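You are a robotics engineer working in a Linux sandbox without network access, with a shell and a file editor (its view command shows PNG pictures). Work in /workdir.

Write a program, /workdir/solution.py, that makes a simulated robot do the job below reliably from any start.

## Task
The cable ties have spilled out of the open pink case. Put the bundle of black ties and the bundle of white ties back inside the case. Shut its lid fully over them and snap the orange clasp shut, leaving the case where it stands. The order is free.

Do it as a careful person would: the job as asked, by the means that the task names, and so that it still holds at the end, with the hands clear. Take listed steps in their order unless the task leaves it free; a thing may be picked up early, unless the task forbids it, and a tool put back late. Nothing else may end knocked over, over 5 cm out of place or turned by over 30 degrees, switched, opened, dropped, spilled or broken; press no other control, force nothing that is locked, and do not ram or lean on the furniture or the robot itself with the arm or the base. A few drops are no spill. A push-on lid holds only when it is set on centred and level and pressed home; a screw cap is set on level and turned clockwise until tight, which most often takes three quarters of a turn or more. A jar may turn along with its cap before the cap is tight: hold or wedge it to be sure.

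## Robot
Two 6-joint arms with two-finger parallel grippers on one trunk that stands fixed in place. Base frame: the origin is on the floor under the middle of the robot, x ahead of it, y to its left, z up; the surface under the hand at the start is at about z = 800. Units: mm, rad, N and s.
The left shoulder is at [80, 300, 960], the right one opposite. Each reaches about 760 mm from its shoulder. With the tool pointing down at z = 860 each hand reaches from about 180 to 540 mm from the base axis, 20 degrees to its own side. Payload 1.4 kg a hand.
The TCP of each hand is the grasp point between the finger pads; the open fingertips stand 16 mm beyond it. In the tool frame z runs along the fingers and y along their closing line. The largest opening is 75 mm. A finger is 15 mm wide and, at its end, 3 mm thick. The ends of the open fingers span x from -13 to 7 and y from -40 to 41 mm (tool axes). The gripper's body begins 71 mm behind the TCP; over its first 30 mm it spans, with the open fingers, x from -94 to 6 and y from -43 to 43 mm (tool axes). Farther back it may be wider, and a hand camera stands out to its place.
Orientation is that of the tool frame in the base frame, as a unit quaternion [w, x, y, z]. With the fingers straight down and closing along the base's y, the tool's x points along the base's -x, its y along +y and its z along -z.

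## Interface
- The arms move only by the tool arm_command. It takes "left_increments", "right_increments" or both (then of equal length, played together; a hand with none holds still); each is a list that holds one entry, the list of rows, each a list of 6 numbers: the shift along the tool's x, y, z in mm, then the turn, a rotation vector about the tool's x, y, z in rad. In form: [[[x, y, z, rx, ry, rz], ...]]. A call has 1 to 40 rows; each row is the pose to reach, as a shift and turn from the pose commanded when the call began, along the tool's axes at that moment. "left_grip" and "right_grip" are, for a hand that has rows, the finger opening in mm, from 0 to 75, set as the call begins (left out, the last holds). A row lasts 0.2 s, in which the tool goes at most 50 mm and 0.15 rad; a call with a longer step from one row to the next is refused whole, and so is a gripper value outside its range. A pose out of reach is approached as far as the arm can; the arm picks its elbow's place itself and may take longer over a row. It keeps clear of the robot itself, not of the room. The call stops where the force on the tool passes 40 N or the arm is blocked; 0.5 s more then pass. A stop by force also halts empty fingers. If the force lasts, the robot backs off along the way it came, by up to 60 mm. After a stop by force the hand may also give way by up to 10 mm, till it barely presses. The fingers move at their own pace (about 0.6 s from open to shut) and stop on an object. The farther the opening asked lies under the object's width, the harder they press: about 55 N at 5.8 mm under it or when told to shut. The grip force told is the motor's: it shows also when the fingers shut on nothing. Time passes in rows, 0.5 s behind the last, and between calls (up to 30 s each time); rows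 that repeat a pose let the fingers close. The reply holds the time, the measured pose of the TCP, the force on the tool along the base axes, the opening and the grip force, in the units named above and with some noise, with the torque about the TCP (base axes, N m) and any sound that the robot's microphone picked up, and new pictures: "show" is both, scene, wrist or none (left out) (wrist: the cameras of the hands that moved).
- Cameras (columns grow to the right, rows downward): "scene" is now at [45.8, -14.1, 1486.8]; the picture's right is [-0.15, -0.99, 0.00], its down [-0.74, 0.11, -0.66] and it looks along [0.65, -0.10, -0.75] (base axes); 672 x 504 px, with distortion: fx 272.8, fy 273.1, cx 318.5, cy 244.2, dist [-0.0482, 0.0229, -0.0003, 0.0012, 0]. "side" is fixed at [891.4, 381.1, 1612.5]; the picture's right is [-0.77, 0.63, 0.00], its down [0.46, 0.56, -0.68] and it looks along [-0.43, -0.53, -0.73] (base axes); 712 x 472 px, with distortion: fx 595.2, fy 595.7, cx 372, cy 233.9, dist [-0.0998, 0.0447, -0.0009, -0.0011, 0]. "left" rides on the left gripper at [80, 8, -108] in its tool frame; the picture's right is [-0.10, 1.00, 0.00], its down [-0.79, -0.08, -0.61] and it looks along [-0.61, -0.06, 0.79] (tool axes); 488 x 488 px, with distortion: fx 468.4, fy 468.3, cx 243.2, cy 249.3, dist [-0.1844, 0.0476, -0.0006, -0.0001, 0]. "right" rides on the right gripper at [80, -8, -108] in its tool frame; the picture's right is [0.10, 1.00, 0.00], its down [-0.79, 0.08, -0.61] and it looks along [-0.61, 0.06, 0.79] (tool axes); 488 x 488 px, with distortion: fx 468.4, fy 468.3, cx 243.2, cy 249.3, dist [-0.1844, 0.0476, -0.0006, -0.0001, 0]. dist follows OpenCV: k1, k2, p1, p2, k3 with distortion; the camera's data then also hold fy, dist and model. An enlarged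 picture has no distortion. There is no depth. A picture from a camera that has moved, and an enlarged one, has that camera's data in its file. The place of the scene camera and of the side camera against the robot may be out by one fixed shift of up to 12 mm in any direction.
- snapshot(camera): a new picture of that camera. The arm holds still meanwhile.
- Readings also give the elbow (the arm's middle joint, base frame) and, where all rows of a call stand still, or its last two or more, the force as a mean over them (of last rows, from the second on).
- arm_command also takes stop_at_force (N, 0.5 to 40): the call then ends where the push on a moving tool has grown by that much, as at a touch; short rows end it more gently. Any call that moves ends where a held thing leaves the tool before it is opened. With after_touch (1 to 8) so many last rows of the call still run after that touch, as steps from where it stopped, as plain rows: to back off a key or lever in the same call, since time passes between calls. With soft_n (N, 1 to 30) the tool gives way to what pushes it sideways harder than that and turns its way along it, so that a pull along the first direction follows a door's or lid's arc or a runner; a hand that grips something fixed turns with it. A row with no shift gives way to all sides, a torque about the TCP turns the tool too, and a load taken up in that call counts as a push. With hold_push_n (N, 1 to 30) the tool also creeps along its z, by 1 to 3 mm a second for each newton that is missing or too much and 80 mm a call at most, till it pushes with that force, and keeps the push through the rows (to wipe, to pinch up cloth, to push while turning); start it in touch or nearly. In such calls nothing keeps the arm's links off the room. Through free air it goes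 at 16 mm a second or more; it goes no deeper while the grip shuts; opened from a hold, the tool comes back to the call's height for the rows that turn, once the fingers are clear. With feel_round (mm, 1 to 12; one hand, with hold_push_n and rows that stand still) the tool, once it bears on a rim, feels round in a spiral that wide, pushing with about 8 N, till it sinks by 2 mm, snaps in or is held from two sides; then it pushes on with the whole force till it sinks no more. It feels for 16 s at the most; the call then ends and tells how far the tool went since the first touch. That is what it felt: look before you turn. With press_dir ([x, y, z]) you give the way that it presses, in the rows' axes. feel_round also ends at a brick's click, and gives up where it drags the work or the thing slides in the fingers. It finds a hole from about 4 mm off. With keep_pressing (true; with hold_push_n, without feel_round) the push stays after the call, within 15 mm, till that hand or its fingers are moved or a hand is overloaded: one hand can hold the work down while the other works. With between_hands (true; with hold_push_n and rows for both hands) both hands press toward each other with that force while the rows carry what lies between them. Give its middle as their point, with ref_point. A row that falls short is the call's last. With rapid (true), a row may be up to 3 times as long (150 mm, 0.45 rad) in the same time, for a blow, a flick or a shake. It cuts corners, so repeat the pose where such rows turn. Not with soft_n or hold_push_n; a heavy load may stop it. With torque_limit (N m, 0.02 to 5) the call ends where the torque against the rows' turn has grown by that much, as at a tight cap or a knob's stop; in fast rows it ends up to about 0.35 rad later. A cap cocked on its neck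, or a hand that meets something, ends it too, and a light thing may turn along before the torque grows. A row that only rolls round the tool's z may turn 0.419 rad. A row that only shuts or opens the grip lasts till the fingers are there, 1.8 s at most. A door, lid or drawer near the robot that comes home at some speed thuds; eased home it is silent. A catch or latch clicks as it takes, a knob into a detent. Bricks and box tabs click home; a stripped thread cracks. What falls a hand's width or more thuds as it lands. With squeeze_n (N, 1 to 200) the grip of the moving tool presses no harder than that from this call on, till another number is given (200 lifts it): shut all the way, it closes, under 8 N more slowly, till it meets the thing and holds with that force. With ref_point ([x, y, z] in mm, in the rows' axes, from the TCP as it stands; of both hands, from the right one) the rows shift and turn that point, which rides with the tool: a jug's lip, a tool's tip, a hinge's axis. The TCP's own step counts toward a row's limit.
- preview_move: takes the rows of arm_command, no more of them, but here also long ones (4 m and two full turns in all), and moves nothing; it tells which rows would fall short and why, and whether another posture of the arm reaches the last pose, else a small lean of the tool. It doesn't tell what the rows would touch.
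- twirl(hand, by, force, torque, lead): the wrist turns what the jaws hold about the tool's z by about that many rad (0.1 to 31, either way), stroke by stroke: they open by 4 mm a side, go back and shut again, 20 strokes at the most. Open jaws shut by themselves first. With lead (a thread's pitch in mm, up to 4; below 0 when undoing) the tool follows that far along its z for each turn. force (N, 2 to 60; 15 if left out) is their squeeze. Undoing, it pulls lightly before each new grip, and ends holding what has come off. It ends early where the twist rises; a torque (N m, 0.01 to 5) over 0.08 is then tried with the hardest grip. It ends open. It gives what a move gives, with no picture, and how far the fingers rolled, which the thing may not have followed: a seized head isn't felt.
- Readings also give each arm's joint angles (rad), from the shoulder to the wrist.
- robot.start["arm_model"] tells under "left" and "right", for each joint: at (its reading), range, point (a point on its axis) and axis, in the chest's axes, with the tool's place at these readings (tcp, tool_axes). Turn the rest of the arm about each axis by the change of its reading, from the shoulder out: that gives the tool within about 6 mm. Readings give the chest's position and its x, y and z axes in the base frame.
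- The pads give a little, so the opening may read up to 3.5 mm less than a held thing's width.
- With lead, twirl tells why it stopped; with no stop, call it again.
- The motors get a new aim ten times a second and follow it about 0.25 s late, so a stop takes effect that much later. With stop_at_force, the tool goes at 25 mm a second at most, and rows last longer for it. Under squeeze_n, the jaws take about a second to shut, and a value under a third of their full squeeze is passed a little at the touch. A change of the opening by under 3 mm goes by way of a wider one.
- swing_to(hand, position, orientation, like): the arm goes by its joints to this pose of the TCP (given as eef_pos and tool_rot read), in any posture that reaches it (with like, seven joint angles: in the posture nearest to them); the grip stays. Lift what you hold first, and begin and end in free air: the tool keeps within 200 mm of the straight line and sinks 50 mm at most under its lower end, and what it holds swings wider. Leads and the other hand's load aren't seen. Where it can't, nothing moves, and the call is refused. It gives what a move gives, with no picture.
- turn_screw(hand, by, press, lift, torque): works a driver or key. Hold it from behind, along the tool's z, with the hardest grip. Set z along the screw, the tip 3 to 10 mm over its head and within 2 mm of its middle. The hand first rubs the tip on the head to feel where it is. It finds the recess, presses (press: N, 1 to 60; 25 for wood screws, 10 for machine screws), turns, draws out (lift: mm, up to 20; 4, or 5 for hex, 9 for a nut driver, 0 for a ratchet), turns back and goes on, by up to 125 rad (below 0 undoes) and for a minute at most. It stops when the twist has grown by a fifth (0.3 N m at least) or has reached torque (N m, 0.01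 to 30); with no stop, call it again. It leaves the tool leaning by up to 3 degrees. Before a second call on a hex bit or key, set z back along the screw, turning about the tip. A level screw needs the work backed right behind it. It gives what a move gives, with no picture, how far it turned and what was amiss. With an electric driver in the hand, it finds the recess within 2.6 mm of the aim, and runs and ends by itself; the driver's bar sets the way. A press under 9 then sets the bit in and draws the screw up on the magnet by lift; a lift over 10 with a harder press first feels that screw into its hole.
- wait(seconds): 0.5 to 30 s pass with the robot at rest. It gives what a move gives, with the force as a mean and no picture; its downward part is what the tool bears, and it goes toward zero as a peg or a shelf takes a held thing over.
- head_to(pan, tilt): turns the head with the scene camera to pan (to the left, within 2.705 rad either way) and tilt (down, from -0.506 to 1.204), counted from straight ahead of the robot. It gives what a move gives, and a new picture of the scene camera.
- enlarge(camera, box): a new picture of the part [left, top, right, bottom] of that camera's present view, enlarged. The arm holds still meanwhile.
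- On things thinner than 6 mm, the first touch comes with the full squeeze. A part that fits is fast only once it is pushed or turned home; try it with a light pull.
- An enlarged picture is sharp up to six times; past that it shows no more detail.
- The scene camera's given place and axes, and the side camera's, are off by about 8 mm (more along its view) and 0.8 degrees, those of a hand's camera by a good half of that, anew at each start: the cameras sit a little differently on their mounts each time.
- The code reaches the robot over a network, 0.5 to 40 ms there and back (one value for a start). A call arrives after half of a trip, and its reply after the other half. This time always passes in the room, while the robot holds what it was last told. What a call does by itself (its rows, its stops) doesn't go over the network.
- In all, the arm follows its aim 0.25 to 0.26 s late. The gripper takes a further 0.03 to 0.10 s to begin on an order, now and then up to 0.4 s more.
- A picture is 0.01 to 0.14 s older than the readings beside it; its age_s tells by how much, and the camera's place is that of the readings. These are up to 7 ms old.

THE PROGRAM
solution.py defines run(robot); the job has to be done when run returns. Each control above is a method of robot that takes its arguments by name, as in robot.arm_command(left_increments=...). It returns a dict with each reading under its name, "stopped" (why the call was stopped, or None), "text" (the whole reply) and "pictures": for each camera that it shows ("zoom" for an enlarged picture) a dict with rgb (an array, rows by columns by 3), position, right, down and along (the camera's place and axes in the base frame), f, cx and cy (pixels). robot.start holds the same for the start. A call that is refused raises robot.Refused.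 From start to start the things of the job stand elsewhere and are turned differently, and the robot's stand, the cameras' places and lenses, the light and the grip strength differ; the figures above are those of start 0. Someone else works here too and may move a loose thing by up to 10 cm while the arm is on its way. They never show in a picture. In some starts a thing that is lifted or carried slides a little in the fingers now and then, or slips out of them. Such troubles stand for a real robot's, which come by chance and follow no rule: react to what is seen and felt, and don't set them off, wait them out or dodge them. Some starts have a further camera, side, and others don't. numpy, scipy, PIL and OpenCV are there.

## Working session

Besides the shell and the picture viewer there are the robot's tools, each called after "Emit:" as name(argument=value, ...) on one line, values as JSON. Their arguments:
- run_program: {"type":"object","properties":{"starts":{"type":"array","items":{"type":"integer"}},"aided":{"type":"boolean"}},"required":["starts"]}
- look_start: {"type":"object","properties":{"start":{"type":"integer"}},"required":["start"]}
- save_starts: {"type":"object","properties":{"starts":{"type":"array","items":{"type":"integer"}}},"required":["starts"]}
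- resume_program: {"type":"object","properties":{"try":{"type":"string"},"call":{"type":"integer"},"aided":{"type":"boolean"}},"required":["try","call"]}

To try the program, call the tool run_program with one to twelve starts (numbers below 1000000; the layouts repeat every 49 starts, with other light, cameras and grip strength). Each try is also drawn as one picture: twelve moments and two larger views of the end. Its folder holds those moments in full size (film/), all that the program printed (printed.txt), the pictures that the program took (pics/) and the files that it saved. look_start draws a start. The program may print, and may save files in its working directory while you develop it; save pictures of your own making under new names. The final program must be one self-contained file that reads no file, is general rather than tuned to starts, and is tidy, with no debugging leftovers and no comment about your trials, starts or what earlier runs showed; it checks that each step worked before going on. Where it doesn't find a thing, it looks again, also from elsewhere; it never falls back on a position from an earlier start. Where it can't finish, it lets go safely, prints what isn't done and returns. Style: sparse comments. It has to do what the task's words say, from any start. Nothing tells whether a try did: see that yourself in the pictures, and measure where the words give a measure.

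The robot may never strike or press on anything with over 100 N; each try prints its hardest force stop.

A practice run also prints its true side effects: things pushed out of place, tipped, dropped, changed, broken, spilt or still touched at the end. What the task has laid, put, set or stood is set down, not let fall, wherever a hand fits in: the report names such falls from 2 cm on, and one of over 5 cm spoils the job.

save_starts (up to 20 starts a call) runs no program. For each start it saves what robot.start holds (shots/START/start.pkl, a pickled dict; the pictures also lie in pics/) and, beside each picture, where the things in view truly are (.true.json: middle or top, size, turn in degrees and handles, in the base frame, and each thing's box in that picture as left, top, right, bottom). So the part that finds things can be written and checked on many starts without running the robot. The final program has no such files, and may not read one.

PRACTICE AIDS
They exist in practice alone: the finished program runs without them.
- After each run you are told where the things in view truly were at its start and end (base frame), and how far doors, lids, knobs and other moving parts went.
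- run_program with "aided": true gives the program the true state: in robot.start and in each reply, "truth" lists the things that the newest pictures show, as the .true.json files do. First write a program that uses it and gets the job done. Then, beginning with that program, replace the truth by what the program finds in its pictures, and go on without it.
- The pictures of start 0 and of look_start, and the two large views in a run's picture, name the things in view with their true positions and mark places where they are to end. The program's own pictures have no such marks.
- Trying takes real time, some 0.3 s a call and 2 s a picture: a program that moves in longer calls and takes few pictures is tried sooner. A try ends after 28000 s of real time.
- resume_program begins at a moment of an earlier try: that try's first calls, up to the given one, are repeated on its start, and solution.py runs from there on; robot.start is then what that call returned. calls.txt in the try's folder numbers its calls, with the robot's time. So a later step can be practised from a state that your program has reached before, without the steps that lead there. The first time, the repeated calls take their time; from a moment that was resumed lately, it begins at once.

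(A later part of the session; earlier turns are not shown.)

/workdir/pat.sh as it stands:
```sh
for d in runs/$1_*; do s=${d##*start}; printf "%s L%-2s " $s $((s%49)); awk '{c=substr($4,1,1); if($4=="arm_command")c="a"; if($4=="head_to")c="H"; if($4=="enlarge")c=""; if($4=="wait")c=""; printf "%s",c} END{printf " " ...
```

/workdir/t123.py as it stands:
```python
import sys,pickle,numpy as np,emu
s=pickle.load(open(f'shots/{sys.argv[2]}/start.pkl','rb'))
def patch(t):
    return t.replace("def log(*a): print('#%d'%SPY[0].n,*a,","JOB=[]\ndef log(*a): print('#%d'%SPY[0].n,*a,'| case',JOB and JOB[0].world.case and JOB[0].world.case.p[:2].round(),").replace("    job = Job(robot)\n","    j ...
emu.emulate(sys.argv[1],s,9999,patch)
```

Emit:
run_program(starts=[257,258,259,261,262,264,265,266,268,269,270,275])

```text
start 257: the program ran to its end; ended at 268 s after 130 calls; force stops 0; side effects: none; picture: runs/063_start257/film.png
truly, at the start (base frame, mm): black cable tie bundle middle [309.0, -65.0, 806.0], turned 68.0 degrees; pink case middle [513.0, -144.0, 818.0], turned 104.0 degrees; white cable tie bundle middle [514.0, 13.0, 806.0], turned 0.0 degrees; pink case lid middle [433.0, -163.0, 889.0], turned to 110.0 degrees (shut 0.0, open 110.0); orange case clasp middle [485.0, -35.0, 815.0], turned to 70.0 degrees (shut 0.0, open 70.0); wound stator middle [420.0, -329.0, 824.0], turned 178.0 degrees; wound stator middle [375.0, -422.0, 824.0], turned 179.0 degrees; green pen middle [342.0, 172.0, 804.0], turned -110.0 degrees; wound stator middle [464.0, -330.0, 861.0], turned -92.0 degrees; wound stator middle [419.0, -421.0, 861.0], turned -88.0 degrees; wound stator middle [463.0, -422.0, 898.0], turned -180.0 degrees; wound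 stator middle [508.0, -329.0, 898.0], turned 179.0 degrees; wound stator middle [463.0, -422.0, 824.0], turned 179.0 degrees; wound stator middle [508.0, -330.0, 824.0], turned -89.0 degrees; wound stator middle [335.0, -514.0, 824.0], turned -88.0 degrees; wound stator middle [379.0, -514.0, 861.0], turned 179.0 degrees
truly, at the end (base frame, mm): black cable tie bundle middle [539.0, -138.0, 810.0], turned 109.0 degrees; pink case middle [514.0, -147.0, 818.0], turned 104.0 degrees; white cable tie bundle middle [496.0, -149.0, 810.0], turned -74.0 degrees; pink case lid middle [514.0, -146.0, 841.0], turned to -0.0 degrees (shut 0.0, open 110.0); orange case clasp middle [489.0, -46.0, 829.0], turned to 0.0 degrees (shut 0.0, open 70.0); wound stator middle [422.0, -513.0, 898.0], turned 179.0 degrees; wound stator middle [379.0, -514.0, 861.0], turned 179.0 degrees; wound stator middle [466.0, -515.0, 935.0], turned 178.0 degrees; wound stator middle [419.0, -421.0, 861.0], turned -88.0 degrees; wound stator middle [463.0, -422.0, 898.0], turned -180.0 degrees; wound stator middle [335.0, -514.0, 824.0], turned -88.0 degrees; wound stator middle [375.0, -422.0, 824.0], turned 179.0 degrees; wound stator middle [509.0, -514.0, 972.0], turned 180.0 degrees; wound stator middle [507.0, -421.0, 935.0], turned 179.0 degrees; wound stator middle [408.0, -606.0, 898.0], turned 180.0 degrees; wound stator middle [364.0, -605.0, 861.0], turned -179.0 degrees
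truly, parts that move: pink case lid turns from 0 (shut) to 110 (open) degrees: 110 at the start, -0 to 110 on the way, -0 at the end; orange case clasp turns from 0 (shut) to 70 (open) degrees: 70 at the start, 0 to 70 on the way, 0 at the end; black-grip vice lever turns from 0 (shut) to 100 (open) degrees: 0 at the start, 0 to 0 on the way, 0 at the end

start 258: the program ran to its end; ended at 260 s after 118 calls; force stops 0; side effects: none; picture: runs/063_start258/film.png
truly, at the start (base frame, mm): black cable tie bundle middle [417.0, 90.0, 806.0], turned -143.0 degrees; pink case middle [586.0, -164.0, 818.0], turned 51.0 degrees; white cable tie bundle middle [716.0, 82.0, 806.0], turned 74.0 degrees; pink case lid middle [523.0, -111.0, 889.0], turned to 110.0 degrees (shut 0.0, open 110.0); orange case clasp middle [657.0, -77.0, 815.0], turned to 70.0 degrees (shut 0.0, open 70.0); wound stator middle [420.0, -329.0, 824.0], turned 178.0 degrees; wound stator middle [464.0, -330.0, 861.0], turned -92.0 degrees; green pen middle [375.0, 292.0, 804.0], turned -110.0 degrees; wound stator middle [508.0, -329.0, 898.0], turned 179.0 degrees; wound stator middle [419.0, -421.0, 861.0], turned -88.0 degrees; wound stator middle [508.0, -330.0, 824.0], turned -89.0 degrees; wound stator middle [375.0, -422.0, 824.0], turned 179.0 degrees; wound stator middle [463.0, -422.0, 898.0], turned -180.0 degrees; wound stator middle [463.0, -422.0, 824.0], turned 179.0 degrees; wound stator middle [552.0, -329.0, 861.0], turned 179.0 degrees; wound stator middle [507.0, -423.0, 861.0], turned 178.0 degrees
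truly, at the end (base frame, mm): black cable tie bundle middle [600.0, -182.0, 810.0], turned -142.0 degrees; pink case middle [587.0, -166.0, 818.0], turned 50.0 degrees; white cable tie bundle middle [569.0, -157.0, 810.0], turned 39.0 degrees; pink case lid middle [588.0, -166.0, 841.0], turned to -0.0 degrees (shut 0.0, open 110.0); orange case clasp middle [654.0, -87.0, 829.0], turned to 0.0 degrees (shut 0.0, open 70.0); wound stator middle [422.0, -513.0, 898.0], turned 179.0 degrees; wound stator middle [379.0, -514.0, 861.0], turned 179.0 degrees; wound stator middle [419.0, -421.0, 861.0], turned -88.0 degrees; wound stator middle [466.0, -515.0, 935.0], turned 178.0 degrees; wound stator middle [463.0, -422.0, 898.0], turned -180.0 degrees; wound stator middle [375.0, -422.0, 824.0], turned 179.0 degrees; wound stator middle [335.0, -514.0, 824.0], turned -88.0 degrees; wound stator middle [507.0, -421.0, 935.0], turned 179.0 degrees; wound stator middle [509.0, -514.0, 972.0], turned 180.0 degrees; wound stator middle [408.0, -606.0, 898.0], turned 180.0 degrees; wound stator middle [364.0, -605.0, 861.0], turned -179.0 degrees
truly, parts that move: pink case lid turns from 0 (shut) to 110 (open) degrees: 110 at the start, -0 to 110 on the way, -0 at the end; orange case clasp turns from 0 (shut) to 70 (open) degrees: 70 at the start, 0 to 70 on the way, 0 at the end; black-grip vice lever turns from 0 (shut) to 100 (open) degrees: 0 at the start, 0 to 0 on the way, 0 at the end; black-grip vice jaw slides from -14 (shut) to 2 (open) mm: -0 at the start, -0 to -0 on the way, -0 at the end

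start 259: the program ran to its end; ended at 230 s after 118 calls; force stops 0; side effects: none; picture: runs/063_start259/film.png
truly, at the start (base frame, mm): black cable tie bundle middle [372.0, 209.0, 806.0], turned 72.0 degrees; pink case middle [463.0, -115.0, 818.0], turned 165.0 degrees; white cable tie bundle middle [501.0, 87.0, 806.0], turned 70.0 degrees; pink case lid middle [441.0, -195.0, 889.0], turned to 110.0 degrees (shut 0.0, open 110.0); orange case clasp middle [354.0, -86.0, 815.0], turned to 70.0 degrees (shut 0.0, open 70.0); wound stator middle [370.0, -329.0, 824.0], turned 178.0 degrees; wound stator middle [414.0, -330.0, 861.0], turned -92.0 degrees; wound stator middle [325.0, -422.0, 824.0], turned 179.0 degrees; wound stator middle [369.0, -421.0, 861.0], turned -88.0 degrees; green pen middle [292.0, 367.0, 804.0], turned -110.0 degrees; wound stator middle [458.0, -329.0, 898.0], turned 179.0 degrees; wound stator middle [413.0, -422.0, 898.0], turned -180.0 degrees; wound stator middle [458.0, -330.0, 824.0], turned -89.0 degrees; tally book middle [544.0, 333.0, 804.0], turned -172.0 degrees; wound stator middle [413.0, -422.0, 824.0], turned 179.0 degrees; wound stator middle [457.0, -423.0, 861.0], turned 178.0 degrees
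truly, at the end (base frame, mm): black cable tie bundle middle [464.0, -99.0, 810.0], turned -14.0 degrees; pink case middle [463.0, -117.0, 818.0], turned 165.0 degrees; white cable tie bundle middle [455.0, -142.0, 810.0], turned -15.0 degrees; pink case lid middle [463.0, -116.0, 841.0], turned to -0.0 degrees (shut 0.0, open 110.0); orange case clasp middle [363.0, -90.0, 829.0], turned to 0.0 degrees (shut 0.0, open 70.0); wound stator middle [372.0, -513.0, 898.0], turned 179.0 degrees; wound stator middle [416.0, -515.0, 935.0], turned 178.0 degrees; wound stator middle [413.0, -422.0, 898.0], turned -180.0 degrees; wound stator middle [369.0, -421.0, 861.0], turned -88.0 degrees; wound stator middle [329.0, -514.0, 861.0], turned 179.0 degrees; wound stator middle [457.0, -421.0, 935.0], turned 179.0 degrees; wound stator middle [459.0, -514.0, 972.0], turned 180.0 degrees; wound stator middle [325.0, -422.0, 824.0], turned 179.0 degrees; wound stator middle [501.0, -421.0, 972.0], turned 179.0 degrees; wound stator middle [285.0, -514.0, 824.0], turned -88.0 degrees; wound stator middle [503.0, -514.0, 1009.0], turned -89.0 degrees
truly, parts that move: pink case lid turns from 0 (shut) to 110 (open) degrees: 110 at the start, -0 to 110 on the way, -0 at the end; orange case clasp turns from 0 (shut) to 70 (open) degrees: 70 at the start, 0 to 70 on the way, 0 at the end; black-grip vice lever turns from 0 (shut) to 100 (open) degrees: 0 at the start, 0 to 0 on the way, 0 at the end

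start 261: the program ran to its end; ended at 259 s after 118 calls; force stops 0; side effects: none; picture: runs/063_start261/film.png
truly, at the start (base frame, mm): black cable tie bundle middle [488.0, 212.0, 806.0], turned 83.0 degrees; pink case middle [642.0, 36.0, 818.0], turned -166.0 degrees; white cable tie bundle middle [631.0, 236.0, 806.0], turned 41.0 degrees; pink case lid middle [661.0, -44.0, 889.0], turned to 110.0 degrees (shut 0.0, open 110.0); orange case clasp middle [533.0, 9.0, 815.0], turned to 70.0 degrees (shut 0.0, open 70.0); wound stator middle [375.0, -372.0, 824.0], turned 179.0 degrees; wound stator middle [420.0, -279.0, 824.0], turned 178.0 degrees; wound stator middle [419.0, -371.0, 861.0], turned -88.0 degrees; wound stator middle [464.0, -280.0, 861.0], turned -92.0 degrees; wound stator middle [463.0, -372.0, 898.0], turned -180.0 degrees; wound stator middle [335.0, -464.0, 824.0], turned -88.0 degrees; wound stator middle [379.0, -464.0, 861.0], turned 179.0 degrees; wound stator middle [463.0, -372.0, 824.0], turned 179.0 degrees; green pen middle [342.0, 452.0, 804.0], turned -110.0 degrees; wound stator middle [422.0, -463.0, 898.0], turned 179.0 degrees; wound stator middle [508.0, -279.0, 898.0], turned 179.0 degrees
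truly, at the end (base frame, mm): black cable tie bundle middle [638.0, 58.0, 810.0], turned 19.0 degrees; pink case middle [650.0, 39.0, 818.0], turned -166.0 degrees; white cable tie bundle middle [656.0, 17.0, 810.0], turned 14.0 degrees; pink case lid middle [649.0, 39.0, 841.0], turned to -0.0 degrees (shut 0.0, open 110.0); orange case clasp middle [549.0, 13.0, 829.0], turned to 0.0 degrees (shut 0.0, open 70.0); wound stator middle [422.0, -463.0, 898.0], turned 179.0 degrees; wound stator middle [379.0, -464.0, 861.0], turned 179.0 degrees; wound stator middle [466.0, -465.0, 935.0], turned 178.0 degrees; wound stator middle [408.0, -556.0, 898.0], turned 180.0 degrees; wound stator middle [335.0, -464.0, 824.0], turned -88.0 degrees; wound stator middle [364.0, -555.0, 861.0], turned -179.0 degrees; wound stator middle [452.0, -556.0, 935.0], turned -90.0 degrees; wound stator middle [509.0, -464.0, 972.0], turned 180.0 degrees; wound stator middle [419.0, -371.0, 861.0], turned -88.0 degrees; wound stator middle [463.0, -372.0, 898.0], turned -180.0 degrees; wound stator middle [375.0, -372.0, 824.0], turned 179.0 degrees
truly, parts that move: pink case lid turns from 0 (shut) to 110 (open) degrees: 110 at the start, -0 to 110 on the way, -0 at the end; orange case clasp turns from 0 (shut) to 70 (open) degrees: 70 at the start, 0 to 70 on the way, 0 at the end; black-grip vice lever turns from 0 (shut) to 100 (open) degrees: 0 at the start, 0 to 0 on the way, 0 at the end; black-grip vice jaw slides from -14 (shut) to 2 (open) mm: -0 at the start, -0 to -0 on the way, -0 at the end

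start 262: the program ran to its end; ended at 265 s after 121 calls; force stops 0; side effects: none; picture: runs/063_start262/film.png
truly, at the start (base frame, mm): black cable tie bundle middle [405.0, 91.0, 806.0], turned -166.0 degrees; pink case middle [622.0, -4.0, 818.0], turned 79.0 degrees; white cable tie bundle middle [597.0, 206.0, 806.0], turned 2.0 degrees; pink case lid middle [541.0, 12.0, 889.0], turned to 110.0 degrees (shut 0.0, open 110.0); orange case clasp middle [643.0, 107.0, 815.0], turned to 70.0 degrees (shut 0.0, open 70.0); wound stator middle [420.0, -329.0, 824.0], turned 178.0 degrees; wound stator middle [464.0, -330.0, 861.0], turned -92.0 degrees; wound stator middle [508.0, -329.0, 898.0], turned 179.0 degrees; green pen middle [342.0, 358.0, 804.0], turned -110.0 degrees; wound stator middle [419.0, -421.0, 861.0], turned -88.0 degrees; wound stator middle [508.0, -330.0, 824.0], turned -89.0 degrees; wound stator middle [375.0, -422.0, 824.0], turned 179.0 degrees; wound stator middle [463.0, -422.0, 898.0], turned -180.0 degrees; wound stator middle [463.0, -422.0, 824.0], turned 179.0 degrees; wound stator middle [552.0, -329.0, 861.0], turned 179.0 degrees; wound stator middle [507.0, -423.0, 861.0], turned 178.0 degrees
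truly, at the end (base frame, mm): black cable tie bundle middle [652.0, -17.0, 810.0], turned -101.0 degrees; pink case middle [628.0, -9.0, 818.0], turned 80.0 degrees; white cable tie bundle middle [650.0, -11.0, 822.0], turned -87.0 degrees; pink case lid middle [629.0, -8.0, 841.0], turned to -0.0 degrees (shut 0.0, open 110.0); orange case clasp middle [646.0, 93.0, 829.0], turned to 0.0 degrees (shut 0.0, open 70.0); wound stator middle [422.0, -513.0, 898.0], turned 179.0 degrees; wound stator middle [379.0, -514.0, 861.0], turned 179.0 degrees; wound stator middle [466.0, -515.0, 935.0], turned 178.0 degrees; wound stator middle [419.0, -421.0, 861.0], turned -88.0 degrees; wound stator middle [335.0, -514.0, 824.0], turned -88.0 degrees; wound stator middle [463.0, -422.0, 898.0], turned -180.0 degrees; wound stator middle [375.0, -422.0, 824.0], turned 179.0 degrees; wound stator middle [509.0, -514.0, 972.0], turned 180.0 degrees; wound stator middle [507.0, -421.0, 935.0], turned 179.0 degrees; wound stator middle [408.0, -606.0, 898.0], turned 180.0 degrees; green pen middle [342.0, 358.0, 804.0], turned -110.0 degrees
truly, parts that move: pink case lid turns from 0 (shut) to 110 (open) degrees: 110 at the start, -0 to 110 on the way, -0 at the end; orange case clasp turns from 0 (shut) to 70 (open) degrees: 70 at the start, 0 to 70 on the way, 0 at the end; black-grip vice lever turns from 0 (shut) to 100 (open) degrees: 0 at the start, 0 to 0 on the way, 0 at the end

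start 264: the program ran to its end; ended at 341 s after 152 calls; force stops 0; side effects: none; picture: runs/063_start264/film.png
truly, at the start (base frame, mm): black cable tie bundle middle [385.0, 0.0, 806.0], turned 50.0 degrees; pink case middle [652.0, -156.0, 818.0], turned 70.0 degrees; white cable tie bundle middle [688.0, -9.0, 806.0], turned 180.0 degrees; pink case lid middle [575.0, -126.0, 889.0], turned to 110.0 degrees (shut 0.0, open 110.0); orange case clasp middle [691.0, -51.0, 815.0], turned to 70.0 degrees (shut 0.0, open 70.0); wound stator middle [420.0, -329.0, 824.0], turned 178.0 degrees; wound stator middle [464.0, -330.0, 861.0], turned -92.0 degrees; wound stator middle [508.0, -329.0, 898.0], turned 179.0 degrees; wound stator middle [419.0, -421.0, 861.0], turned -88.0 degrees; wound stator middle [508.0, -330.0, 824.0], turned -89.0 degrees; wound stator middle [463.0, -422.0, 898.0], turned -180.0 degrees; wound stator middle [375.0, -422.0, 824.0], turned 179.0 degrees; wound stator middle [463.0, -422.0, 824.0], turned 179.0 degrees; wound stator middle [552.0, -329.0, 861.0], turned 179.0 degrees; green pen middle [342.0, 171.0, 804.0], turned -110.0 degrees; wound stator middle [552.0, -331.0, 935.0], turned 180.0 degrees
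truly, at the end (base frame, mm): black cable tie bundle middle [676.0, -170.0, 810.0], turned 53.0 degrees; pink case middle [657.0, -159.0, 818.0], turned 67.0 degrees; white cable tie bundle middle [677.0, -173.0, 822.0], turned 69.0 degrees; pink case lid middle [657.0, -159.0, 841.0], turned to -0.0 degrees (shut 0.0, open 110.0); orange case clasp middle [697.0, -63.0, 829.0], turned to 0.0 degrees (shut 0.0, open 70.0); wound stator middle [422.0, -513.0, 898.0], turned 179.0 degrees; wound stator middle [379.0, -514.0, 861.0], turned 179.0 degrees; wound stator middle [466.0, -515.0, 935.0], turned 178.0 degrees; wound stator middle [419.0, -421.0, 861.0], turned -88.0 degrees; wound stator middle [463.0, -422.0, 898.0], turned -180.0 degrees; wound stator middle [335.0, -514.0, 824.0], turned -88.0 degrees; wound stator middle [375.0, -422.0, 824.0], turned 179.0 degrees; wound stator middle [509.0, -514.0, 972.0], turned 180.0 degrees; wound stator middle [507.0, -421.0, 935.0], turned 179.0 degrees; wound stator middle [408.0, -606.0, 898.0], turned 180.0 degrees; wound stator middle [364.0, -605.0, 861.0], turned -179.0 degrees
truly, parts that move: pink case lid turns from 0 (shut) to 110 (open) degrees: 110 at the start, -0 to 110 on the way, -0 at the end; orange case clasp turns from 0 (shut) to 70 (open) degrees: 70 at the start, 0 to 70 on the way, 0 at the end; black-grip vice lever turns from 0 (shut) to 100 (open) degrees: 0 at the start, 0 to 0 on the way, 0 at the end

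start 265: the program ran to its end; ended at 276 s after 124 calls; force stops 0; side effects: none; picture: runs/063_start265/film.png
truly, at the start (base frame, mm): black cable tie bundle middle [360.0, 64.0, 806.0], turned 5.0 degrees; pink case middle [692.0, -195.0, 818.0], turned 93.0 degrees; white cable tie bundle middle [575.0, -29.0, 806.0], turned -86.0 degrees; pink case lid middle [610.0, -199.0, 889.0], turned to 110.0 degrees (shut 0.0, open 110.0); orange case clasp middle [686.0, -83.0, 815.0], turned to 70.0 degrees (shut 0.0, open 70.0); wound stator middle [420.0, -379.0, 824.0], turned 178.0 degrees; wound stator middle [464.0, -380.0, 861.0], turned -92.0 degrees; wound stator middle [508.0, -379.0, 898.0], turned 179.0 degrees; green pen middle [342.0, 199.0, 804.0], turned -110.0 degrees; wound stator middle [508.0, -380.0, 824.0], turned -89.0 degrees; wound stator middle [419.0, -471.0, 861.0], turned -88.0 degrees; wound stator middle [552.0, -379.0, 861.0], turned 179.0 degrees; wound stator middle [552.0, -381.0, 935.0], turned 180.0 degrees; wound stator middle [375.0, -472.0, 824.0], turned 179.0 degrees; wound stator middle [463.0, -472.0, 898.0], turned -180.0 degrees; wound stator middle [463.0, -472.0, 824.0], turned 179.0 degrees
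truly, at the end (base frame, mm): black cable tie bundle middle [726.0, -198.0, 810.0], turned -85.0 degrees; pink case middle [699.0, -196.0, 818.0], turned 89.0 degrees; white cable tie bundle middle [720.0, -196.0, 822.0], turned -105.0 degrees; pink case lid middle [700.0, -195.0, 841.0], turned to -0.0 degrees (shut 0.0, open 110.0); orange case clasp middle [700.0, -92.0, 829.0], turned to 0.0 degrees (shut 0.0, open 70.0); wound stator middle [419.0, -471.0, 861.0], turned -88.0 degrees; wound stator middle [463.0, -472.0, 898.0], turned -180.0 degrees; wound stator middle [422.0, -563.0, 898.0], turned 179.0 degrees; wound stator middle [375.0, -472.0, 824.0], turned 179.0 degrees; wound stator middle [379.0, -564.0, 861.0], turned 179.0 degrees; wound stator middle [466.0, -565.0, 935.0], turned 178.0 degrees; wound stator middle [507.0, -471.0, 935.0], turned 179.0 degrees; slotted stator middle [372.0, 550.0, 836.0], turned -149.0 degrees; wound stator middle [335.0, -564.0, 824.0], turned -88.0 degrees; wound stator middle [464.0, -380.0, 861.0], turned -92.0 degrees; wound stator middle [420.0, -379.0, 824.0], turned 178.0 degrees
truly, parts that move: pink case lid turns from 0 (shut) to 110 (open) degrees: 110 at the start, -0 to 110 on the way, -0 at the end; orange case clasp turns from 0 (shut) to 70 (open) degrees: 70 at the start, 0 to 70 on the way, 0 at the end; black-grip vice lever turns from 0 (shut) to 100 (open) degrees: 0 at the start, 0 to 0 on the way, 0 at the end

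start 266: the program ran to its end; ended at 225 s after 107 calls; force stops 0; side effects: none; picture: runs/063_start266/film.png
truly, at the start (base frame, mm): black cable tie bundle middle [380.0, 215.0, 806.0], turned -144.0 degrees; pink case middle [447.0, -39.0, 818.0], turned -179.0 degrees; white cable tie bundle middle [646.0, 122.0, 806.0], turned 171.0 degrees; pink case lid middle [448.0, -122.0, 889.0], turned to 110.0 degrees (shut 0.0, open 110.0); orange case clasp middle [335.0, -41.0, 815.0], turned to 70.0 degrees (shut 0.0, open 70.0); wound stator middle [375.0, -372.0, 824.0], turned 179.0 degrees; green pen middle [342.0, 381.0, 804.0], turned -110.0 degrees; wound stator middle [420.0, -279.0, 824.0], turned 178.0 degrees; wound stator middle [419.0, -371.0, 861.0], turned -88.0 degrees; wound stator middle [464.0, -280.0, 861.0], turned -92.0 degrees; wound stator middle [463.0, -372.0, 898.0], turned -180.0 degrees; wound stator middle [335.0, -464.0, 824.0], turned -88.0 degrees; wound stator middle [379.0, -464.0, 861.0], turned 179.0 degrees; wound stator middle [463.0, -372.0, 824.0], turned 179.0 degrees; wound stator middle [422.0, -463.0, 898.0], turned 179.0 degrees; wound stator middle [508.0, -279.0, 898.0], turned 179.0 degrees
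truly, at the end (base frame, mm): black cable tie bundle middle [444.0, -24.0, 810.0], turned -178.0 degrees; pink case middle [449.0, -39.0, 818.0], turned -179.0 degrees; white cable tie bundle middle [455.0, -65.0, 810.0], turned 178.0 degrees; pink case lid middle [448.0, -39.0, 841.0], turned to -0.0 degrees (shut 0.0, open 110.0); orange case clasp middle [344.0, -42.0, 829.0], turned to 0.0 degrees (shut 0.0, open 70.0); wound stator middle [422.0, -463.0, 898.0], turned 179.0 degrees; wound stator middle [379.0, -464.0, 861.0], turned 179.0 degrees; wound stator middle [466.0, -465.0, 935.0], turned 178.0 degrees; wound stator middle [335.0, -464.0, 824.0], turned -88.0 degrees; wound stator middle [408.0, -556.0, 898.0], turned 180.0 degrees; wound stator middle [419.0, -371.0, 861.0], turned -88.0 degrees; wound stator middle [364.0, -555.0, 861.0], turned -179.0 degrees; wound stator middle [452.0, -556.0, 935.0], turned -90.0 degrees; wound stator middle [463.0, -372.0, 898.0], turned -180.0 degrees; wound stator middle [509.0, -464.0, 972.0], turned 180.0 degrees; wound stator middle [375.0, -372.0, 824.0], turned 179.0 degrees
truly, parts that move: pink case lid turns from 0 (shut) to 110 (open) degrees: 110 at the start, -0 to 110 on the way, -0 at the end; orange case clasp turns from 0 (shut) to 70 (open) degrees: 70 at the start, 0 to 70 on the way, 0 at the end; black-grip vice lever turns from 0 (shut) to 100 (open) degrees: 0 at the start, 0 to 0 on the way, 0 at the end; black-grip vice jaw slides from -14 (shut) to 2 (open) mm: -0 at the start, -0 to -0 on the way, -0 at the end

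start 268: the program ran to its end; ended at 298 s after 138 calls; force stops 0; side effects: none; picture: runs/063_start268/film.png
truly, at the start (base frame, mm): black cable tie bundle middle [335.0, -136.0, 806.0], turned -133.0 degrees; pink case middle [645.0, -211.0, 818.0], turned -10.0 degrees; white cable tie bundle middle [480.0, -93.0, 806.0], turned -77.0 degrees; pink case lid middle [661.0, -130.0, 889.0], turned to 110.0 degrees (shut 0.0, open 110.0); orange case clasp middle [756.0, -231.0, 815.0], turned to 70.0 degrees (shut 0.0, open 70.0); wound stator middle [370.0, -379.0, 824.0], turned 178.0 degrees; wound stator middle [414.0, -380.0, 861.0], turned -92.0 degrees; wound stator middle [458.0, -379.0, 898.0], turned 179.0 degrees; wound stator middle [458.0, -380.0, 824.0], turned -89.0 degrees; wound stator middle [325.0, -472.0, 824.0], turned 179.0 degrees; wound stator middle [369.0, -471.0, 861.0], turned -88.0 degrees; green pen middle [292.0, 155.0, 804.0], turned -110.0 degrees; wound stator middle [413.0, -472.0, 898.0], turned -180.0 degrees; wound stator middle [413.0, -472.0, 824.0], turned 179.0 degrees; wound stator middle [502.0, -379.0, 861.0], turned 179.0 degrees; wound stator middle [502.0, -381.0, 935.0], turned 180.0 degrees
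truly, at the end (base frame, mm): black cable tie bundle middle [654.0, -201.0, 810.0], turned 166.0 degrees; pink case middle [642.0, -222.0, 818.0], turned -12.0 degrees; white cable tie bundle middle [634.0, -239.0, 810.0], turned -13.0 degrees; pink case lid middle [643.0, -223.0, 841.0], turned to -0.0 degrees (shut 0.0, open 110.0); orange case clasp middle [744.0, -244.0, 829.0], turned to 0.0 degrees (shut 0.0, open 70.0); wound stator middle [413.0, -472.0, 898.0], turned -180.0 degrees; wound stator middle [369.0, -471.0, 861.0], turned -88.0 degrees; wound stator middle [372.0, -563.0, 898.0], turned 179.0 degrees; wound stator middle [416.0, -565.0, 935.0], turned 178.0 degrees; wound stator middle [457.0, -471.0, 935.0], turned 179.0 degrees; wound stator middle [329.0, -564.0, 861.0], turned 179.0 degrees; wound stator middle [459.0, -564.0, 972.0], turned 180.0 degrees; wound stator middle [325.0, -472.0, 824.0], turned 179.0 degrees; wound stator middle [501.0, -471.0, 972.0], turned 179.0 degrees; slotted stator middle [322.0, 550.0, 836.0], turned -149.0 degrees; wound stator middle [414.0, -380.0, 861.0], turned -92.0 degrees
truly, parts that move: pink case lid turns from 0 (shut) to 110 (open) degrees: 110 at the start, -0 to 110 on the way, -0 at the end; orange case clasp turns from 0 (shut) to 70 (open) degrees: 70 at the start, 0 to 70 on the way, 0 at the end; black-grip vice lever turns from 0 (shut) to 100 (open) degrees: 0 at the start, 0 to 0 on the way, 0 at the end; black-grip vice jaw slides from -14 (shut) to 2 (open) mm: -0 at the start, -0 to -0 on the way, -0 at the end

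start 269: the program ran to its end; ended at 296 s after 129 calls; force stops 0; side effects: none; picture: runs/063_start269/film.png
truly, at the start (base frame, mm): black cable tie bundle middle [387.0, 140.0, 806.0], turned 37.0 degrees; pink case middle [528.0, -28.0, 818.0], turned -39.0 degrees; white cable tie bundle middle [590.0, 131.0, 806.0], turned -173.0 degrees; pink case lid middle [580.0, 36.0, 889.0], turned to 110.0 degrees (shut 0.0, open 110.0); orange case clasp middle [616.0, -98.0, 815.0], turned to 70.0 degrees (shut 0.0, open 70.0); wound stator middle [420.0, -329.0, 824.0], turned 178.0 degrees; wound stator middle [464.0, -330.0, 861.0], turned -92.0 degrees; green pen middle [342.0, 327.0, 804.0], turned -110.0 degrees; wound stator middle [508.0, -329.0, 898.0], turned 179.0 degrees; wound stator middle [419.0, -421.0, 861.0], turned -88.0 degrees; wound stator middle [508.0, -330.0, 824.0], turned -89.0 degrees; wound stator middle [375.0, -422.0, 824.0], turned 179.0 degrees; wound stator middle [463.0, -422.0, 898.0], turned -180.0 degrees; wound stator middle [463.0, -422.0, 824.0], turned 179.0 degrees; wound stator middle [552.0, -329.0, 861.0], turned 179.0 degrees; wound stator middle [552.0, -331.0, 935.0], turned 180.0 degrees
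truly, at the end (base frame, mm): black cable tie bundle middle [516.0, -41.0, 810.0], turned -39.0 degrees; pink case middle [528.0, -29.0, 818.0], turned -38.0 degrees; white cable tie bundle middle [542.0, -16.0, 810.0], turned 138.0 degrees; pink case lid middle [528.0, -30.0, 841.0], turned to -0.0 degrees (shut 0.0, open 110.0); orange case clasp middle [610.0, -93.0, 829.0], turned to 0.0 degrees (shut 0.0, open 70.0); wound stator middle [422.0, -513.0, 898.0], turned 179.0 degrees; wound stator middle [379.0, -514.0, 861.0], turned 179.0 degrees; wound stator middle [466.0, -515.0, 935.0], turned 178.0 degrees; wound stator middle [419.0, -421.0, 861.0], turned -88.0 degrees; wound stator middle [463.0, -422.0, 898.0], turned -180.0 degrees; wound stator middle [335.0, -514.0, 824.0], turned -88.0 degrees; wound stator middle [375.0, -422.0, 824.0], turned 179.0 degrees; wound stator middle [509.0, -514.0, 972.0], turned 180.0 degrees; wound stator middle [507.0, -421.0, 935.0], turned 179.0 degrees; wound stator middle [408.0, -606.0, 898.0], turned 180.0 degrees; wound stator middle [364.0, -605.0, 861.0], turned -179.0 degrees
truly, parts that move: pink case lid turns from 0 (shut) to 110 (open) degrees: 110 at the start, -0 to 110 on the way, -0 at the end; orange case clasp turns from 0 (shut) to 70 (open) degrees: 70 at the start, 0 to 70 on the way, 0 at the end; black-grip vice lever turns from 0 (shut) to 100 (open) degrees: 0 at the start, 0 to 0 on the way, 0 at the end; black-grip vice jaw slides from -14 (shut) to 2 (open) mm: -0 at the start, -0 to -0 on the way, -0 at the end

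start 270: the program ran to its end; ended at 404 s after 181 calls; force stops 0; side effects: none; picture: runs/063_start270/film.png
truly, at the start (base frame, mm): black cable tie bundle middle [438.0, -15.0, 806.0], turned -9.0 degrees; pink case middle [620.0, -163.0, 818.0], turned -1.0 degrees; white cable tie bundle middle [690.0, 34.0, 806.0], turned -109.0 degrees; pink case lid middle [622.0, -80.0, 889.0], turned to 110.0 degrees (shut 0.0, open 110.0); orange case clasp middle [732.0, -164.0, 815.0], turned to 70.0 degrees (shut 0.0, open 70.0); wound stator middle [420.0, -329.0, 824.0], turned 178.0 degrees; wound stator middle [464.0, -330.0, 861.0], turned -92.0 degrees; green pen middle [342.0, 240.0, 804.0], turned -110.0 degrees; wound stator middle [508.0, -329.0, 898.0], turned 179.0 degrees; wound stator middle [419.0, -421.0, 861.0], turned -88.0 degrees; wound stator middle [508.0, -330.0, 824.0], turned -89.0 degrees; wound stator middle [375.0, -422.0, 824.0], turned 179.0 degrees; wound stator middle [463.0, -422.0, 898.0], turned -180.0 degrees; wound stator middle [463.0, -422.0, 824.0], turned 179.0 degrees; wound stator middle [552.0, -329.0, 861.0], turned 179.0 degrees; wound stator middle [507.0, -423.0, 861.0], turned 178.0 degrees
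truly, at the end (base frame, mm): black cable tie bundle middle [621.0, -146.0, 810.0], turned 0.0 degrees; pink case middle [614.0, -166.0, 818.0], turned -4.0 degrees; white cable tie bundle middle [613.0, -184.0, 810.0], turned 176.0 degrees; pink case lid middle [615.0, -167.0, 841.0], turned to -0.0 degrees (shut 0.0, open 110.0); orange case clasp middle [718.0, -173.0, 829.0], turned to 0.2 degrees (shut 0.0, open 70.0); wound stator middle [422.0, -513.0, 898.0], turned 179.0 degrees; wound stator middle [379.0, -514.0, 861.0], turned 179.0 degrees; wound stator middle [466.0, -515.0, 935.0], turned 178.0 degrees; wound stator middle [419.0, -421.0, 861.0], turned -88.0 degrees; wound stator middle [463.0, -422.0, 898.0], turned -180.0 degrees; wound stator middle [335.0, -514.0, 824.0], turned -88.0 degrees; wound stator middle [509.0, -514.0, 972.0], turned 180.0 degrees; wound stator middle [375.0, -422.0, 824.0], turned 179.0 degrees; wound stator middle [507.0, -421.0, 935.0], turned 179.0 degrees; wound stator middle [408.0, -606.0, 898.0], turned 180.0 degrees; wound stator middle [452.0, -606.0, 935.0], turned -90.0 degrees
truly, parts that move: pink case lid turns from 0 (shut) to 110 (open) degrees: 110 at the start, -0 to 110 on the way, -0 at the end; orange case clasp turns from 0 (shut) to 70 (open) degrees: 70 at the start, 0.2 to 70 on the way, 0.2 at the end; black-grip vice lever turns from 0 (shut) to 100 (open) degrees: 0 at the start, 0 to 0 on the way, 0 at the end; black-grip vice jaw slides from -14 (shut) to 2 (open) mm: -0 at the start, -0 to -0 on the way, -0 at the end

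start 275: the simulator could not run this start; take another
```

```bash
cd /workdir && bash pat.sh 063; cmp solution.py old/final4.py && echo same; grep -n "open(\|import \|log(\|SPY\|truth\|print(\|sleep" solution.py; echo; grep -n -i "start [0-9]\|trial\|earlier run\|layout\|debug\|TODO" solution.py; python3 -m pyflakes solution.py 2>&1 | head; grep -c "#" solution.py; sed -n 1,25p solution.py
```

```text
257 L12 2H1s1s1s1s2H1s1s6s1H1s71s1s1s6s1s5s1H7H1s1s73s73s7s3H 
258 L13 2H1s1s1s1s6s1s71s2s1s1s71H1s1s71s1s5s1H7H7s7s3H 
259 L14 2H1s1s1s1s73s1s6s1s1s7s1s5s1H7H1s1s71s73s7s3H 
261 L16 2H1s1s1s1s7s1s71s2s1s1s1s6s1s72s1H7H71s7s7s3H 
262 L17 2H1s1s1s1s71s1s6s2s1s1s1s7s1s6s1s73s1H7H71s7s3H 
264 L19 2H1s1s1s1s2H1s1s72s1s71s2s1s1s1s772H1s1s73s1H1s72s1H7H7s71s3H 
265 L20 2H1s1s1s1s74H1s1s6s1s7s1s1s7s1s7s1H7H1s1s71s7s3H 
266 L21 2H1s1s1s1s73s1s5s1s1s72s1s7s1H7H1s1s6s7s3H 
268 L23 2H1s1s1s1s71s1s71s1s1s7s1s7s1H7H71H71H1s1s6s7s3H73H 
269 L24 2H1s1s1s1s7s1s6s2s1s1s1s7s1s7s1H7H72s3H7s4s72s3H 
270 L25 2H1s1s1s1s7s1s72s2s1s1s71H1s1s71H1s1s1s73s1s71s1H7H73H73H6s72s3H73H 
same
7:import copy
9:import cv2
10:import numpy as np
11:from scipy import ndimage
12:from scipy.spatial.distance import cdist
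13:from scipy.spatial.transform import Rotation as Rot
173:    alike = (np.abs(np.log(cast)).max(-1) < 0.22) & (rgb.min(-1) > 15) & (rgb.max(-1) < 240)
1663:        print(f'Stopped: {reason}. Not done: {", ".join(steps)}.')

137:    """The cheapest point found in a box, by random trials that gather round the best ones.
149:            trial = np.clip(x[rng.choice(best, batch)] + step * (high - low), low, high)
150:            x, c = np.r_[x[best], trial], np.r_[c[best], cost(trial)]
python3.13: No module named pyflakes
14
"""Puts both bundles of cable ties into the pink case, then shuts its lid and its clasp.

The head camera finds the case, the bundles and the obstacles. The case's known shape calibrates each arm through
its hand camera. Every move is searched for within reach and clear of the room, and checked in a new picture.
Units are mm and rad, in the base frame.
"""
import copy

import cv2
import numpy as np
from scipy import ndimage
from scipy.spatial.distance import cdist
from scipy.spatial.transform import Rotation as Rot

TABLE = 800.0
UP = np.array([0.0, 0.0, 1.0])
DOWN_TOOL = np.diag([-1.0, 1.0, -1.0])
JOINTS = [0, 1, 3, 4, 5, 6]


def rot(v):
    return Rot.from_rotvec(np.reshape(v, (-1, 3))).as_matrix().reshape(*np.shape(v), 3)


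def turn(axis, angle):
```

Emit:
save_starts(starts=[246,260,264,270,287])

```text
shots/246: start.pkl, pics/000_scene.true.json, pics/000_right.true.json, pics/000_left.true.json, pics/000_side.true.json
shots/260: start.pkl, pics/000_scene.true.json, pics/000_right.true.json, pics/000_left.true.json, pics/000_side.true.json
shots/264: start.pkl, pics/000_scene.true.json, pics/000_right.true.json, pics/000_left.true.json, pics/000_side.true.json
shots/270: start.pkl, pics/000_scene.true.json, pics/000_right.true.json, pics/000_left.true.json, pics/000_side.true.json
shots/287: start.pkl, pics/000_scene.true.json, pics/000_right.true.json, pics/000_left.true.json, pics/000_side.true.json
```

Emit:
save_starts(starts=[257,262,269])

```text
shots/257: start.pkl, pics/000_scene.true.json, pics/000_right.true.json, pics/000_left.true.json, pics/000_side.true.json
shots/262: start.pkl, pics/000_scene.true.json, pics/000_right.true.json, pics/000_left.true.json, pics/000_side.true.json
shots/269: start.pkl, pics/000_scene.true.json, pics/000_right.true.json, pics/000_left.true.json, pics/000_side.true.json
```

```bash
cd /workdir && sed -n 222,329p task.py
```

```text
    def bundle_in_place(self, arm, colour, old):
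        """A last look from just over the bundle. The view may be a poor one, so it does not object twice running."""
        new = find_bundle(self.picture(arm)[1], self.world.case, colour, old.p, 90)
        log('bundle in place', colour, ((new.p - old.p) @ old.R).round(), round(new.score, 2), (arm.pose()[1] @ GAZE)[2].round(2), SPY[0].bundle(colour))
        there = colour in self.doubted or new.score > 0.4 and np.linalg.norm(new.p - old.p) < 25
        self.doubted = set() if there else {colour}
        return there

    def pick(self, arm, colour, x):
        """Grips the bundle and lifts it. Gives its middle and axes in the tool."""
        bundle = self.world.bundles.pop(colour)
        p, R, middle, axes = grasp(bundle, x)
        self.picked.append(p + R @ middle)
        above = p + 60 * backward(R)
        if self.approach(arm, above, p, R, PICK_GAP, lambda: self.bundle_in_place(arm, colour, bundle)):
            # Leaning fingers rise off the table as they close, so the hand sinks with them.
            arm.line(p - (1.5 + 16 * abs(x[2])) * UP, R, pace=3, grip=DROP_GAP)
            arm.grip(0)
            log('gripped', arm.gap, (arm.pose()[0] - p).round(1))
            if 7 < arm.gap < 34:
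                arm.held, arm.source = middle + BUNDLE_POINTS @ axes.T, (above, p, R)
            else:
                arm.grip(DROP_GAP)
        if not arm.line(above, R, pace=20):
            arm.lift()
        return middle, axes

    def release(self, arm):
        p, R = arm.pose(arm.aim)
        arm.held = None
        arm.grip(max(DROP_GAP, arm.gap + 12))
        arm.follow(arm.model.inverse(np.array([p - 14 * R[:, 2], p - 14 * R[:, 2] + 50 * UP]), R)[0], pace=15)

    def put_back(self, arm):
        if arm.holds():
            self.approach(arm, *arm.source)
            self.release(arm)

    def move(self, arm, colour, x):
        x = plan_move(self.world, arm, colour, x)[0]
        self.pick(arm, colour, x)
        p, R = grasp(moved_to(x), x)[:2]
        arm.source = p + 60 * backward(R), p, R
        self.put_back(arm)

    def draw(self, arm, colour, x):
        p, R = drag(arm, self.world.bundles[colour], plan_drag(self.world, arm, colour, x)[0])[:2]
        if self.travel(arm, p[0], R, grip=0) and arm.line(p[1], R, pace=10):
            arm.settle()
            arm.follow(arm.model.inverse(p[2:], R)[0], pace=8)
        arm.lift(50 * backward(R))

    def bring_nearer(self, colour, now):
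        """Sets or drags the bundle to a place from which it is clearly easier to carry. False if there is none."""
        arm, x, cost = self.choose(plan_move, colour)
        R, goal, action = grasp(self.world.bundles[colour], x)[1], moved_to(x), self.move
        if cost > 12 and (pull := self.choose(plan_drag, colour))[2] < cost:
            arm, x, cost = pull
            _, R, middles, yaws, _ = drag(arm, self.world.bundles[colour], x)
            goal, action = Bundle(middles[-1], yaws[-1]), self.draw
        after = copy.copy(self.world)
        after.bundles = {**after.bundles, colour: goal}
        later = min(plan_carry(after, a, colour)[1] for a in self.arms)
        log('after', action.__name__, goal.p, later)
        if cost > 60 or later > 0.7 * now - 4:
            return False
        if self.confirm(arm, colour, R):
            action(arm, colour, x)
            self.survey()
        return True

    def carry(self, arm, colour, x):
        world = self.world
        middle, axes = self.pick(arm, colour, x)
        for tolerance in (0.15, 0.22, 0.3):
            if arm.holds() and not self.look_at_case(arm, RIM, lay(world.case, middle, axes, x[6:])[1]):
                self.survey()
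            if arm.holds():
                y, cost = search(LAYS, lambda y: lay_cost(world, arm, colour, middle, axes, y), 600, 10, x[6:])
                log('lay', y, cost, SPY[0].in_hand(arm, colour, middle, axes))
                p, R = lay(world.case, middle, axes, y)
                there = cost < 40 and self.approach(arm, p + 55 * UP, p, R, check=lambda: self.case_in_place(arm, tolerance))
                if there and arm.holds():
                    log('release', arm.gap, (arm.pose()[0] - p).round(1), SPY[0].in_hand(arm, colour, middle, axes))
                    self.release(arm)
                    return self.look_inside()
                arm.lift()
        self.put_back(arm)

    def stow(self, colour):
        world = self.world
        for _ in range(10):
            if not world.knows(colour):
                self.seek(colour)
            if colour in world.packed:
                return
            arm, x, cost = self.choose(plan_carry, colour)
            if cost > 21 and self.bring_nearer(colour, cost):
                continue
            if cost > 55:
                raise Stuck(f'the {colour} bundle is out of reach')
            if self.confirm(arm, colour, grasp(world.bundles[colour], x)[1]):
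                x, exact = plan_carry(world, arm, colour, x)
                log('exact', x, round(exact, 1))
                if exact < max(cost, 19) + 3:
                    self.carry(arm, colour, x)
        raise Stuck(f'the {colour} bundle is not in the case')
```

```bash
cd /workdir && r(){ python3 t123.py $1_start$2 $2 > v/e$2.txt 2>&1; }; (r 062 246; r 061 260; r 063 257) & (r 063 262; r 063 264; r 063 269); wait; for s in 246 260 257 262 264 269; do echo "== $s"; grep -E "in place|gripped|release|inside|after|Error|lid [-0-9]|clasp in survey|confirm|look (black|white)| clasp " v/e$s.txt | sed -E 's/([0-9]\.[0-9])[0-9]+/\1/g; s/ +/ /g' | cut -c1-110 | grep -v gripped; done
```

```text
== 246
#21 bundle in place black [10. -1. 0.] 0.7 -0.1 | case [580. 22.]
#36 in place 0.0 | case [581. 21.]
#38 release 25.0 [ 0. -0. 0.] | case [581. 21.]
#49 inside black [ 1.2 20.5 9. ] 0 0.8 | case [578. 22.]
#49 inside white [-73.4 -63.9 34.5] -42 0.1 | case [578. 22.]
#57 inside black [ 1.3 20.5 9. ] 0 0.8 | case [579. 20.]
#57 inside white [-96.8 -35. 37.1] -61 0.1 | case [579. 20.]
#75 after move [407.6 -12.4 806. ] 7.3 | case [580. 22.]
AssertionError: ('runs/062_start246/pics/090_scene.png', 'left')
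== 260
#21 bundle in place black [4. 1. 0.] 0.7 -0.8 | case [590. -75.]
#34 in place 0.0 | case [593. -78.]
#36 release 25.0 [-0. -0. 0.] | case [593. -78.]
#48 inside black [-4.1 27.3 9. ] 2 0.8 | case [590. -79.]
#48 inside white [31.1 62.6 37.1] -52 0.1 | case [590. -79.]
#56 bundle in place white [ 8. -1. 0.] 0.7 -0.0 | case [590. -79.]
#71 in place 0.0 | case [592. -80.]
#73 release 25.0 [ 0. 0. -0.] | case [592. -80.]
#77 inside black [-4.1 27.1 9. ] 2 0.6 | case [590. -78.]
#77 inside white [ -0.3 -33.5 9. ] 2 0.3 | case [590. -78.]
AssertionError: ('runs/061_start260/pics/081_right.png', 'scene')
== 257
#20 bundle in place black [ 62. -71. 0.] 0.4 -0.7 | case [ 516. -149.]
#33 bundle in place black [1. 1. 0.] 0.6 -0.7 | case [ 516. -149.]
#51 in place 0.0 | case [ 516. -149.]
#53 release 25.0 [ 0. -0. -0.] | case [ 516. -149.]
#63 inside black [ 4. -20.7 9. ] 7 0.7 | case [ 517. -157.]
#63 inside white [103.1 7.9 37.1] -9 0.0 | case [ 517. -157.]
#71 bundle in place white [ 6. -2. 0.] 0.6 -0.4 | case [ 517. -157.]
#84 in place 0.0 | case [ 516. -152.]
#86 release 25.0 [ 0. 0. -0.] | case [ 516. -152.]
#93 inside black [ 4.4 -26.6 9. ] 6 0.8 | case [ 516. -156.]
#93 inside white [ 0.8 17.6 9. ] 3 0.8 | case [ 516. -156.]
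#108 lid -0.3 | case [ 517. -149.]
#129 clasp 1.2 72.4 | case [ 518. -151.]
#143 clasp 0.4 24.3 | case [ 517. -154.]
#153 clasp 0.5 0.9 | case [ 517. -154.]
#159 clasp in survey 2.0 | case [ 518. -152.]
== 262
#20 bundle in place black [ 8. -0. 0.] 0.8 -0.1 | case [621. -9.]
#36 in place 0.0 | case [624. -14.]
#38 release 25.0 [ 0. -0. 0.] | case [624. -14.]
#46 inside black [ -3.7 -24.1 9. ] -1 0.8 | case [621. -11.]
#46 inside white [ 93.4 -55.8 6. ] 31 0.1 | case [621. -11.]
#63 bundle in place white [ 5. -2. 0.] 0.7 -0.1 | case [621. -12.]
#78 in place 0.0 | case [621. -12.]
#80 release 25.0 [-0. -0. 0.] | case [621. -12.]
 File "<string>", line 1398, in look_inside
AssertionError: ('runs/063_start262/pics/087_left.png', 'right')
== 264
#21 bundle in place black [68. 35. 0.] 0.4 -0.8 | case [ 647. -151.]
#34 bundle in place black [ 3. -1. 0.] 0.7 -0.4 | case [ 647. -151.]
#51 in place 0.0 | case [ 649. -154.]
#53 release 25.0 [ 0. -0. 0.] | case [ 649. -154.]
#63 inside black [ -2.4 -21.9 9. ] -13 0.5 | case [ 648. -154.]
#63 inside white [83. 70.2 6. ] 9 0.1 | case [ 648. -154.]
#72 after move [429.2 -1.1 806. ] 9.6 | case [ 649. -153.]
#80 bundle in place white [-1. -0. 0.] 0.6 -0.1 | case [ 649. -153.]
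#107 bundle in place white [-3. 1. 0.] 0.7 -0.8 | case [ 647. -151.]
#127 in place 0.0 | case [ 647. -151.]
#129 release 25.0 [ 0. -0. 0.] | case [ 647. -151.]
#140 inside black [ -1. -22.3 9. ] -16 0.4 | case [ 648. -154.]
#140 inside white [ 3.5 -29.1 9. ] 1 0.9 | case [ 648. -154.]
#153 lid -0.0 | case [ 649. -151.]
#163 clasp 1.2 70.8 | case [ 646. -159.]
#174 clasp 0.5 1.1 | case [ 649. -163.]
#180 clasp in survey 0.8 | case [ 651. -155.]
== 269
#20 bundle in place black [ 6. -1. 0.] 0.7 -0.5 | case [517. -28.]
#35 in place 0.0 | case [518. -31.]
#37 release 25.0 [ 0. 0. -0.] | case [518. -31.]
#45 inside black [ -3.7 -17.2 9. ] -1 0.7 | case [516. -30.]
#45 inside white [ 68.4 -63.8 6. ] 22 0.1 | case [516. -30.]
#63 bundle in place white [-4. 0. 0.] 0.4 -0.4 | case [518. -27.]
#77 in place 0.0 | case [516. -28.]
#79 release 25.0 [ 0. -0. 0.] | case [516. -28.]
#88 inside black [ -0.9 -18.1 9. ] -1 0.8 | case [515. -27.]
#88 inside white [ 4.2 19.5 9. ] -4 0.7 | case [515. -27.]
#103 lid -0.2 | case [516. -29.]
#116 clasp 1.6 72.0 | case [517. -31.]
AssertionError: ('runs/063_start269/pics/121_scene.png', 'right')
```

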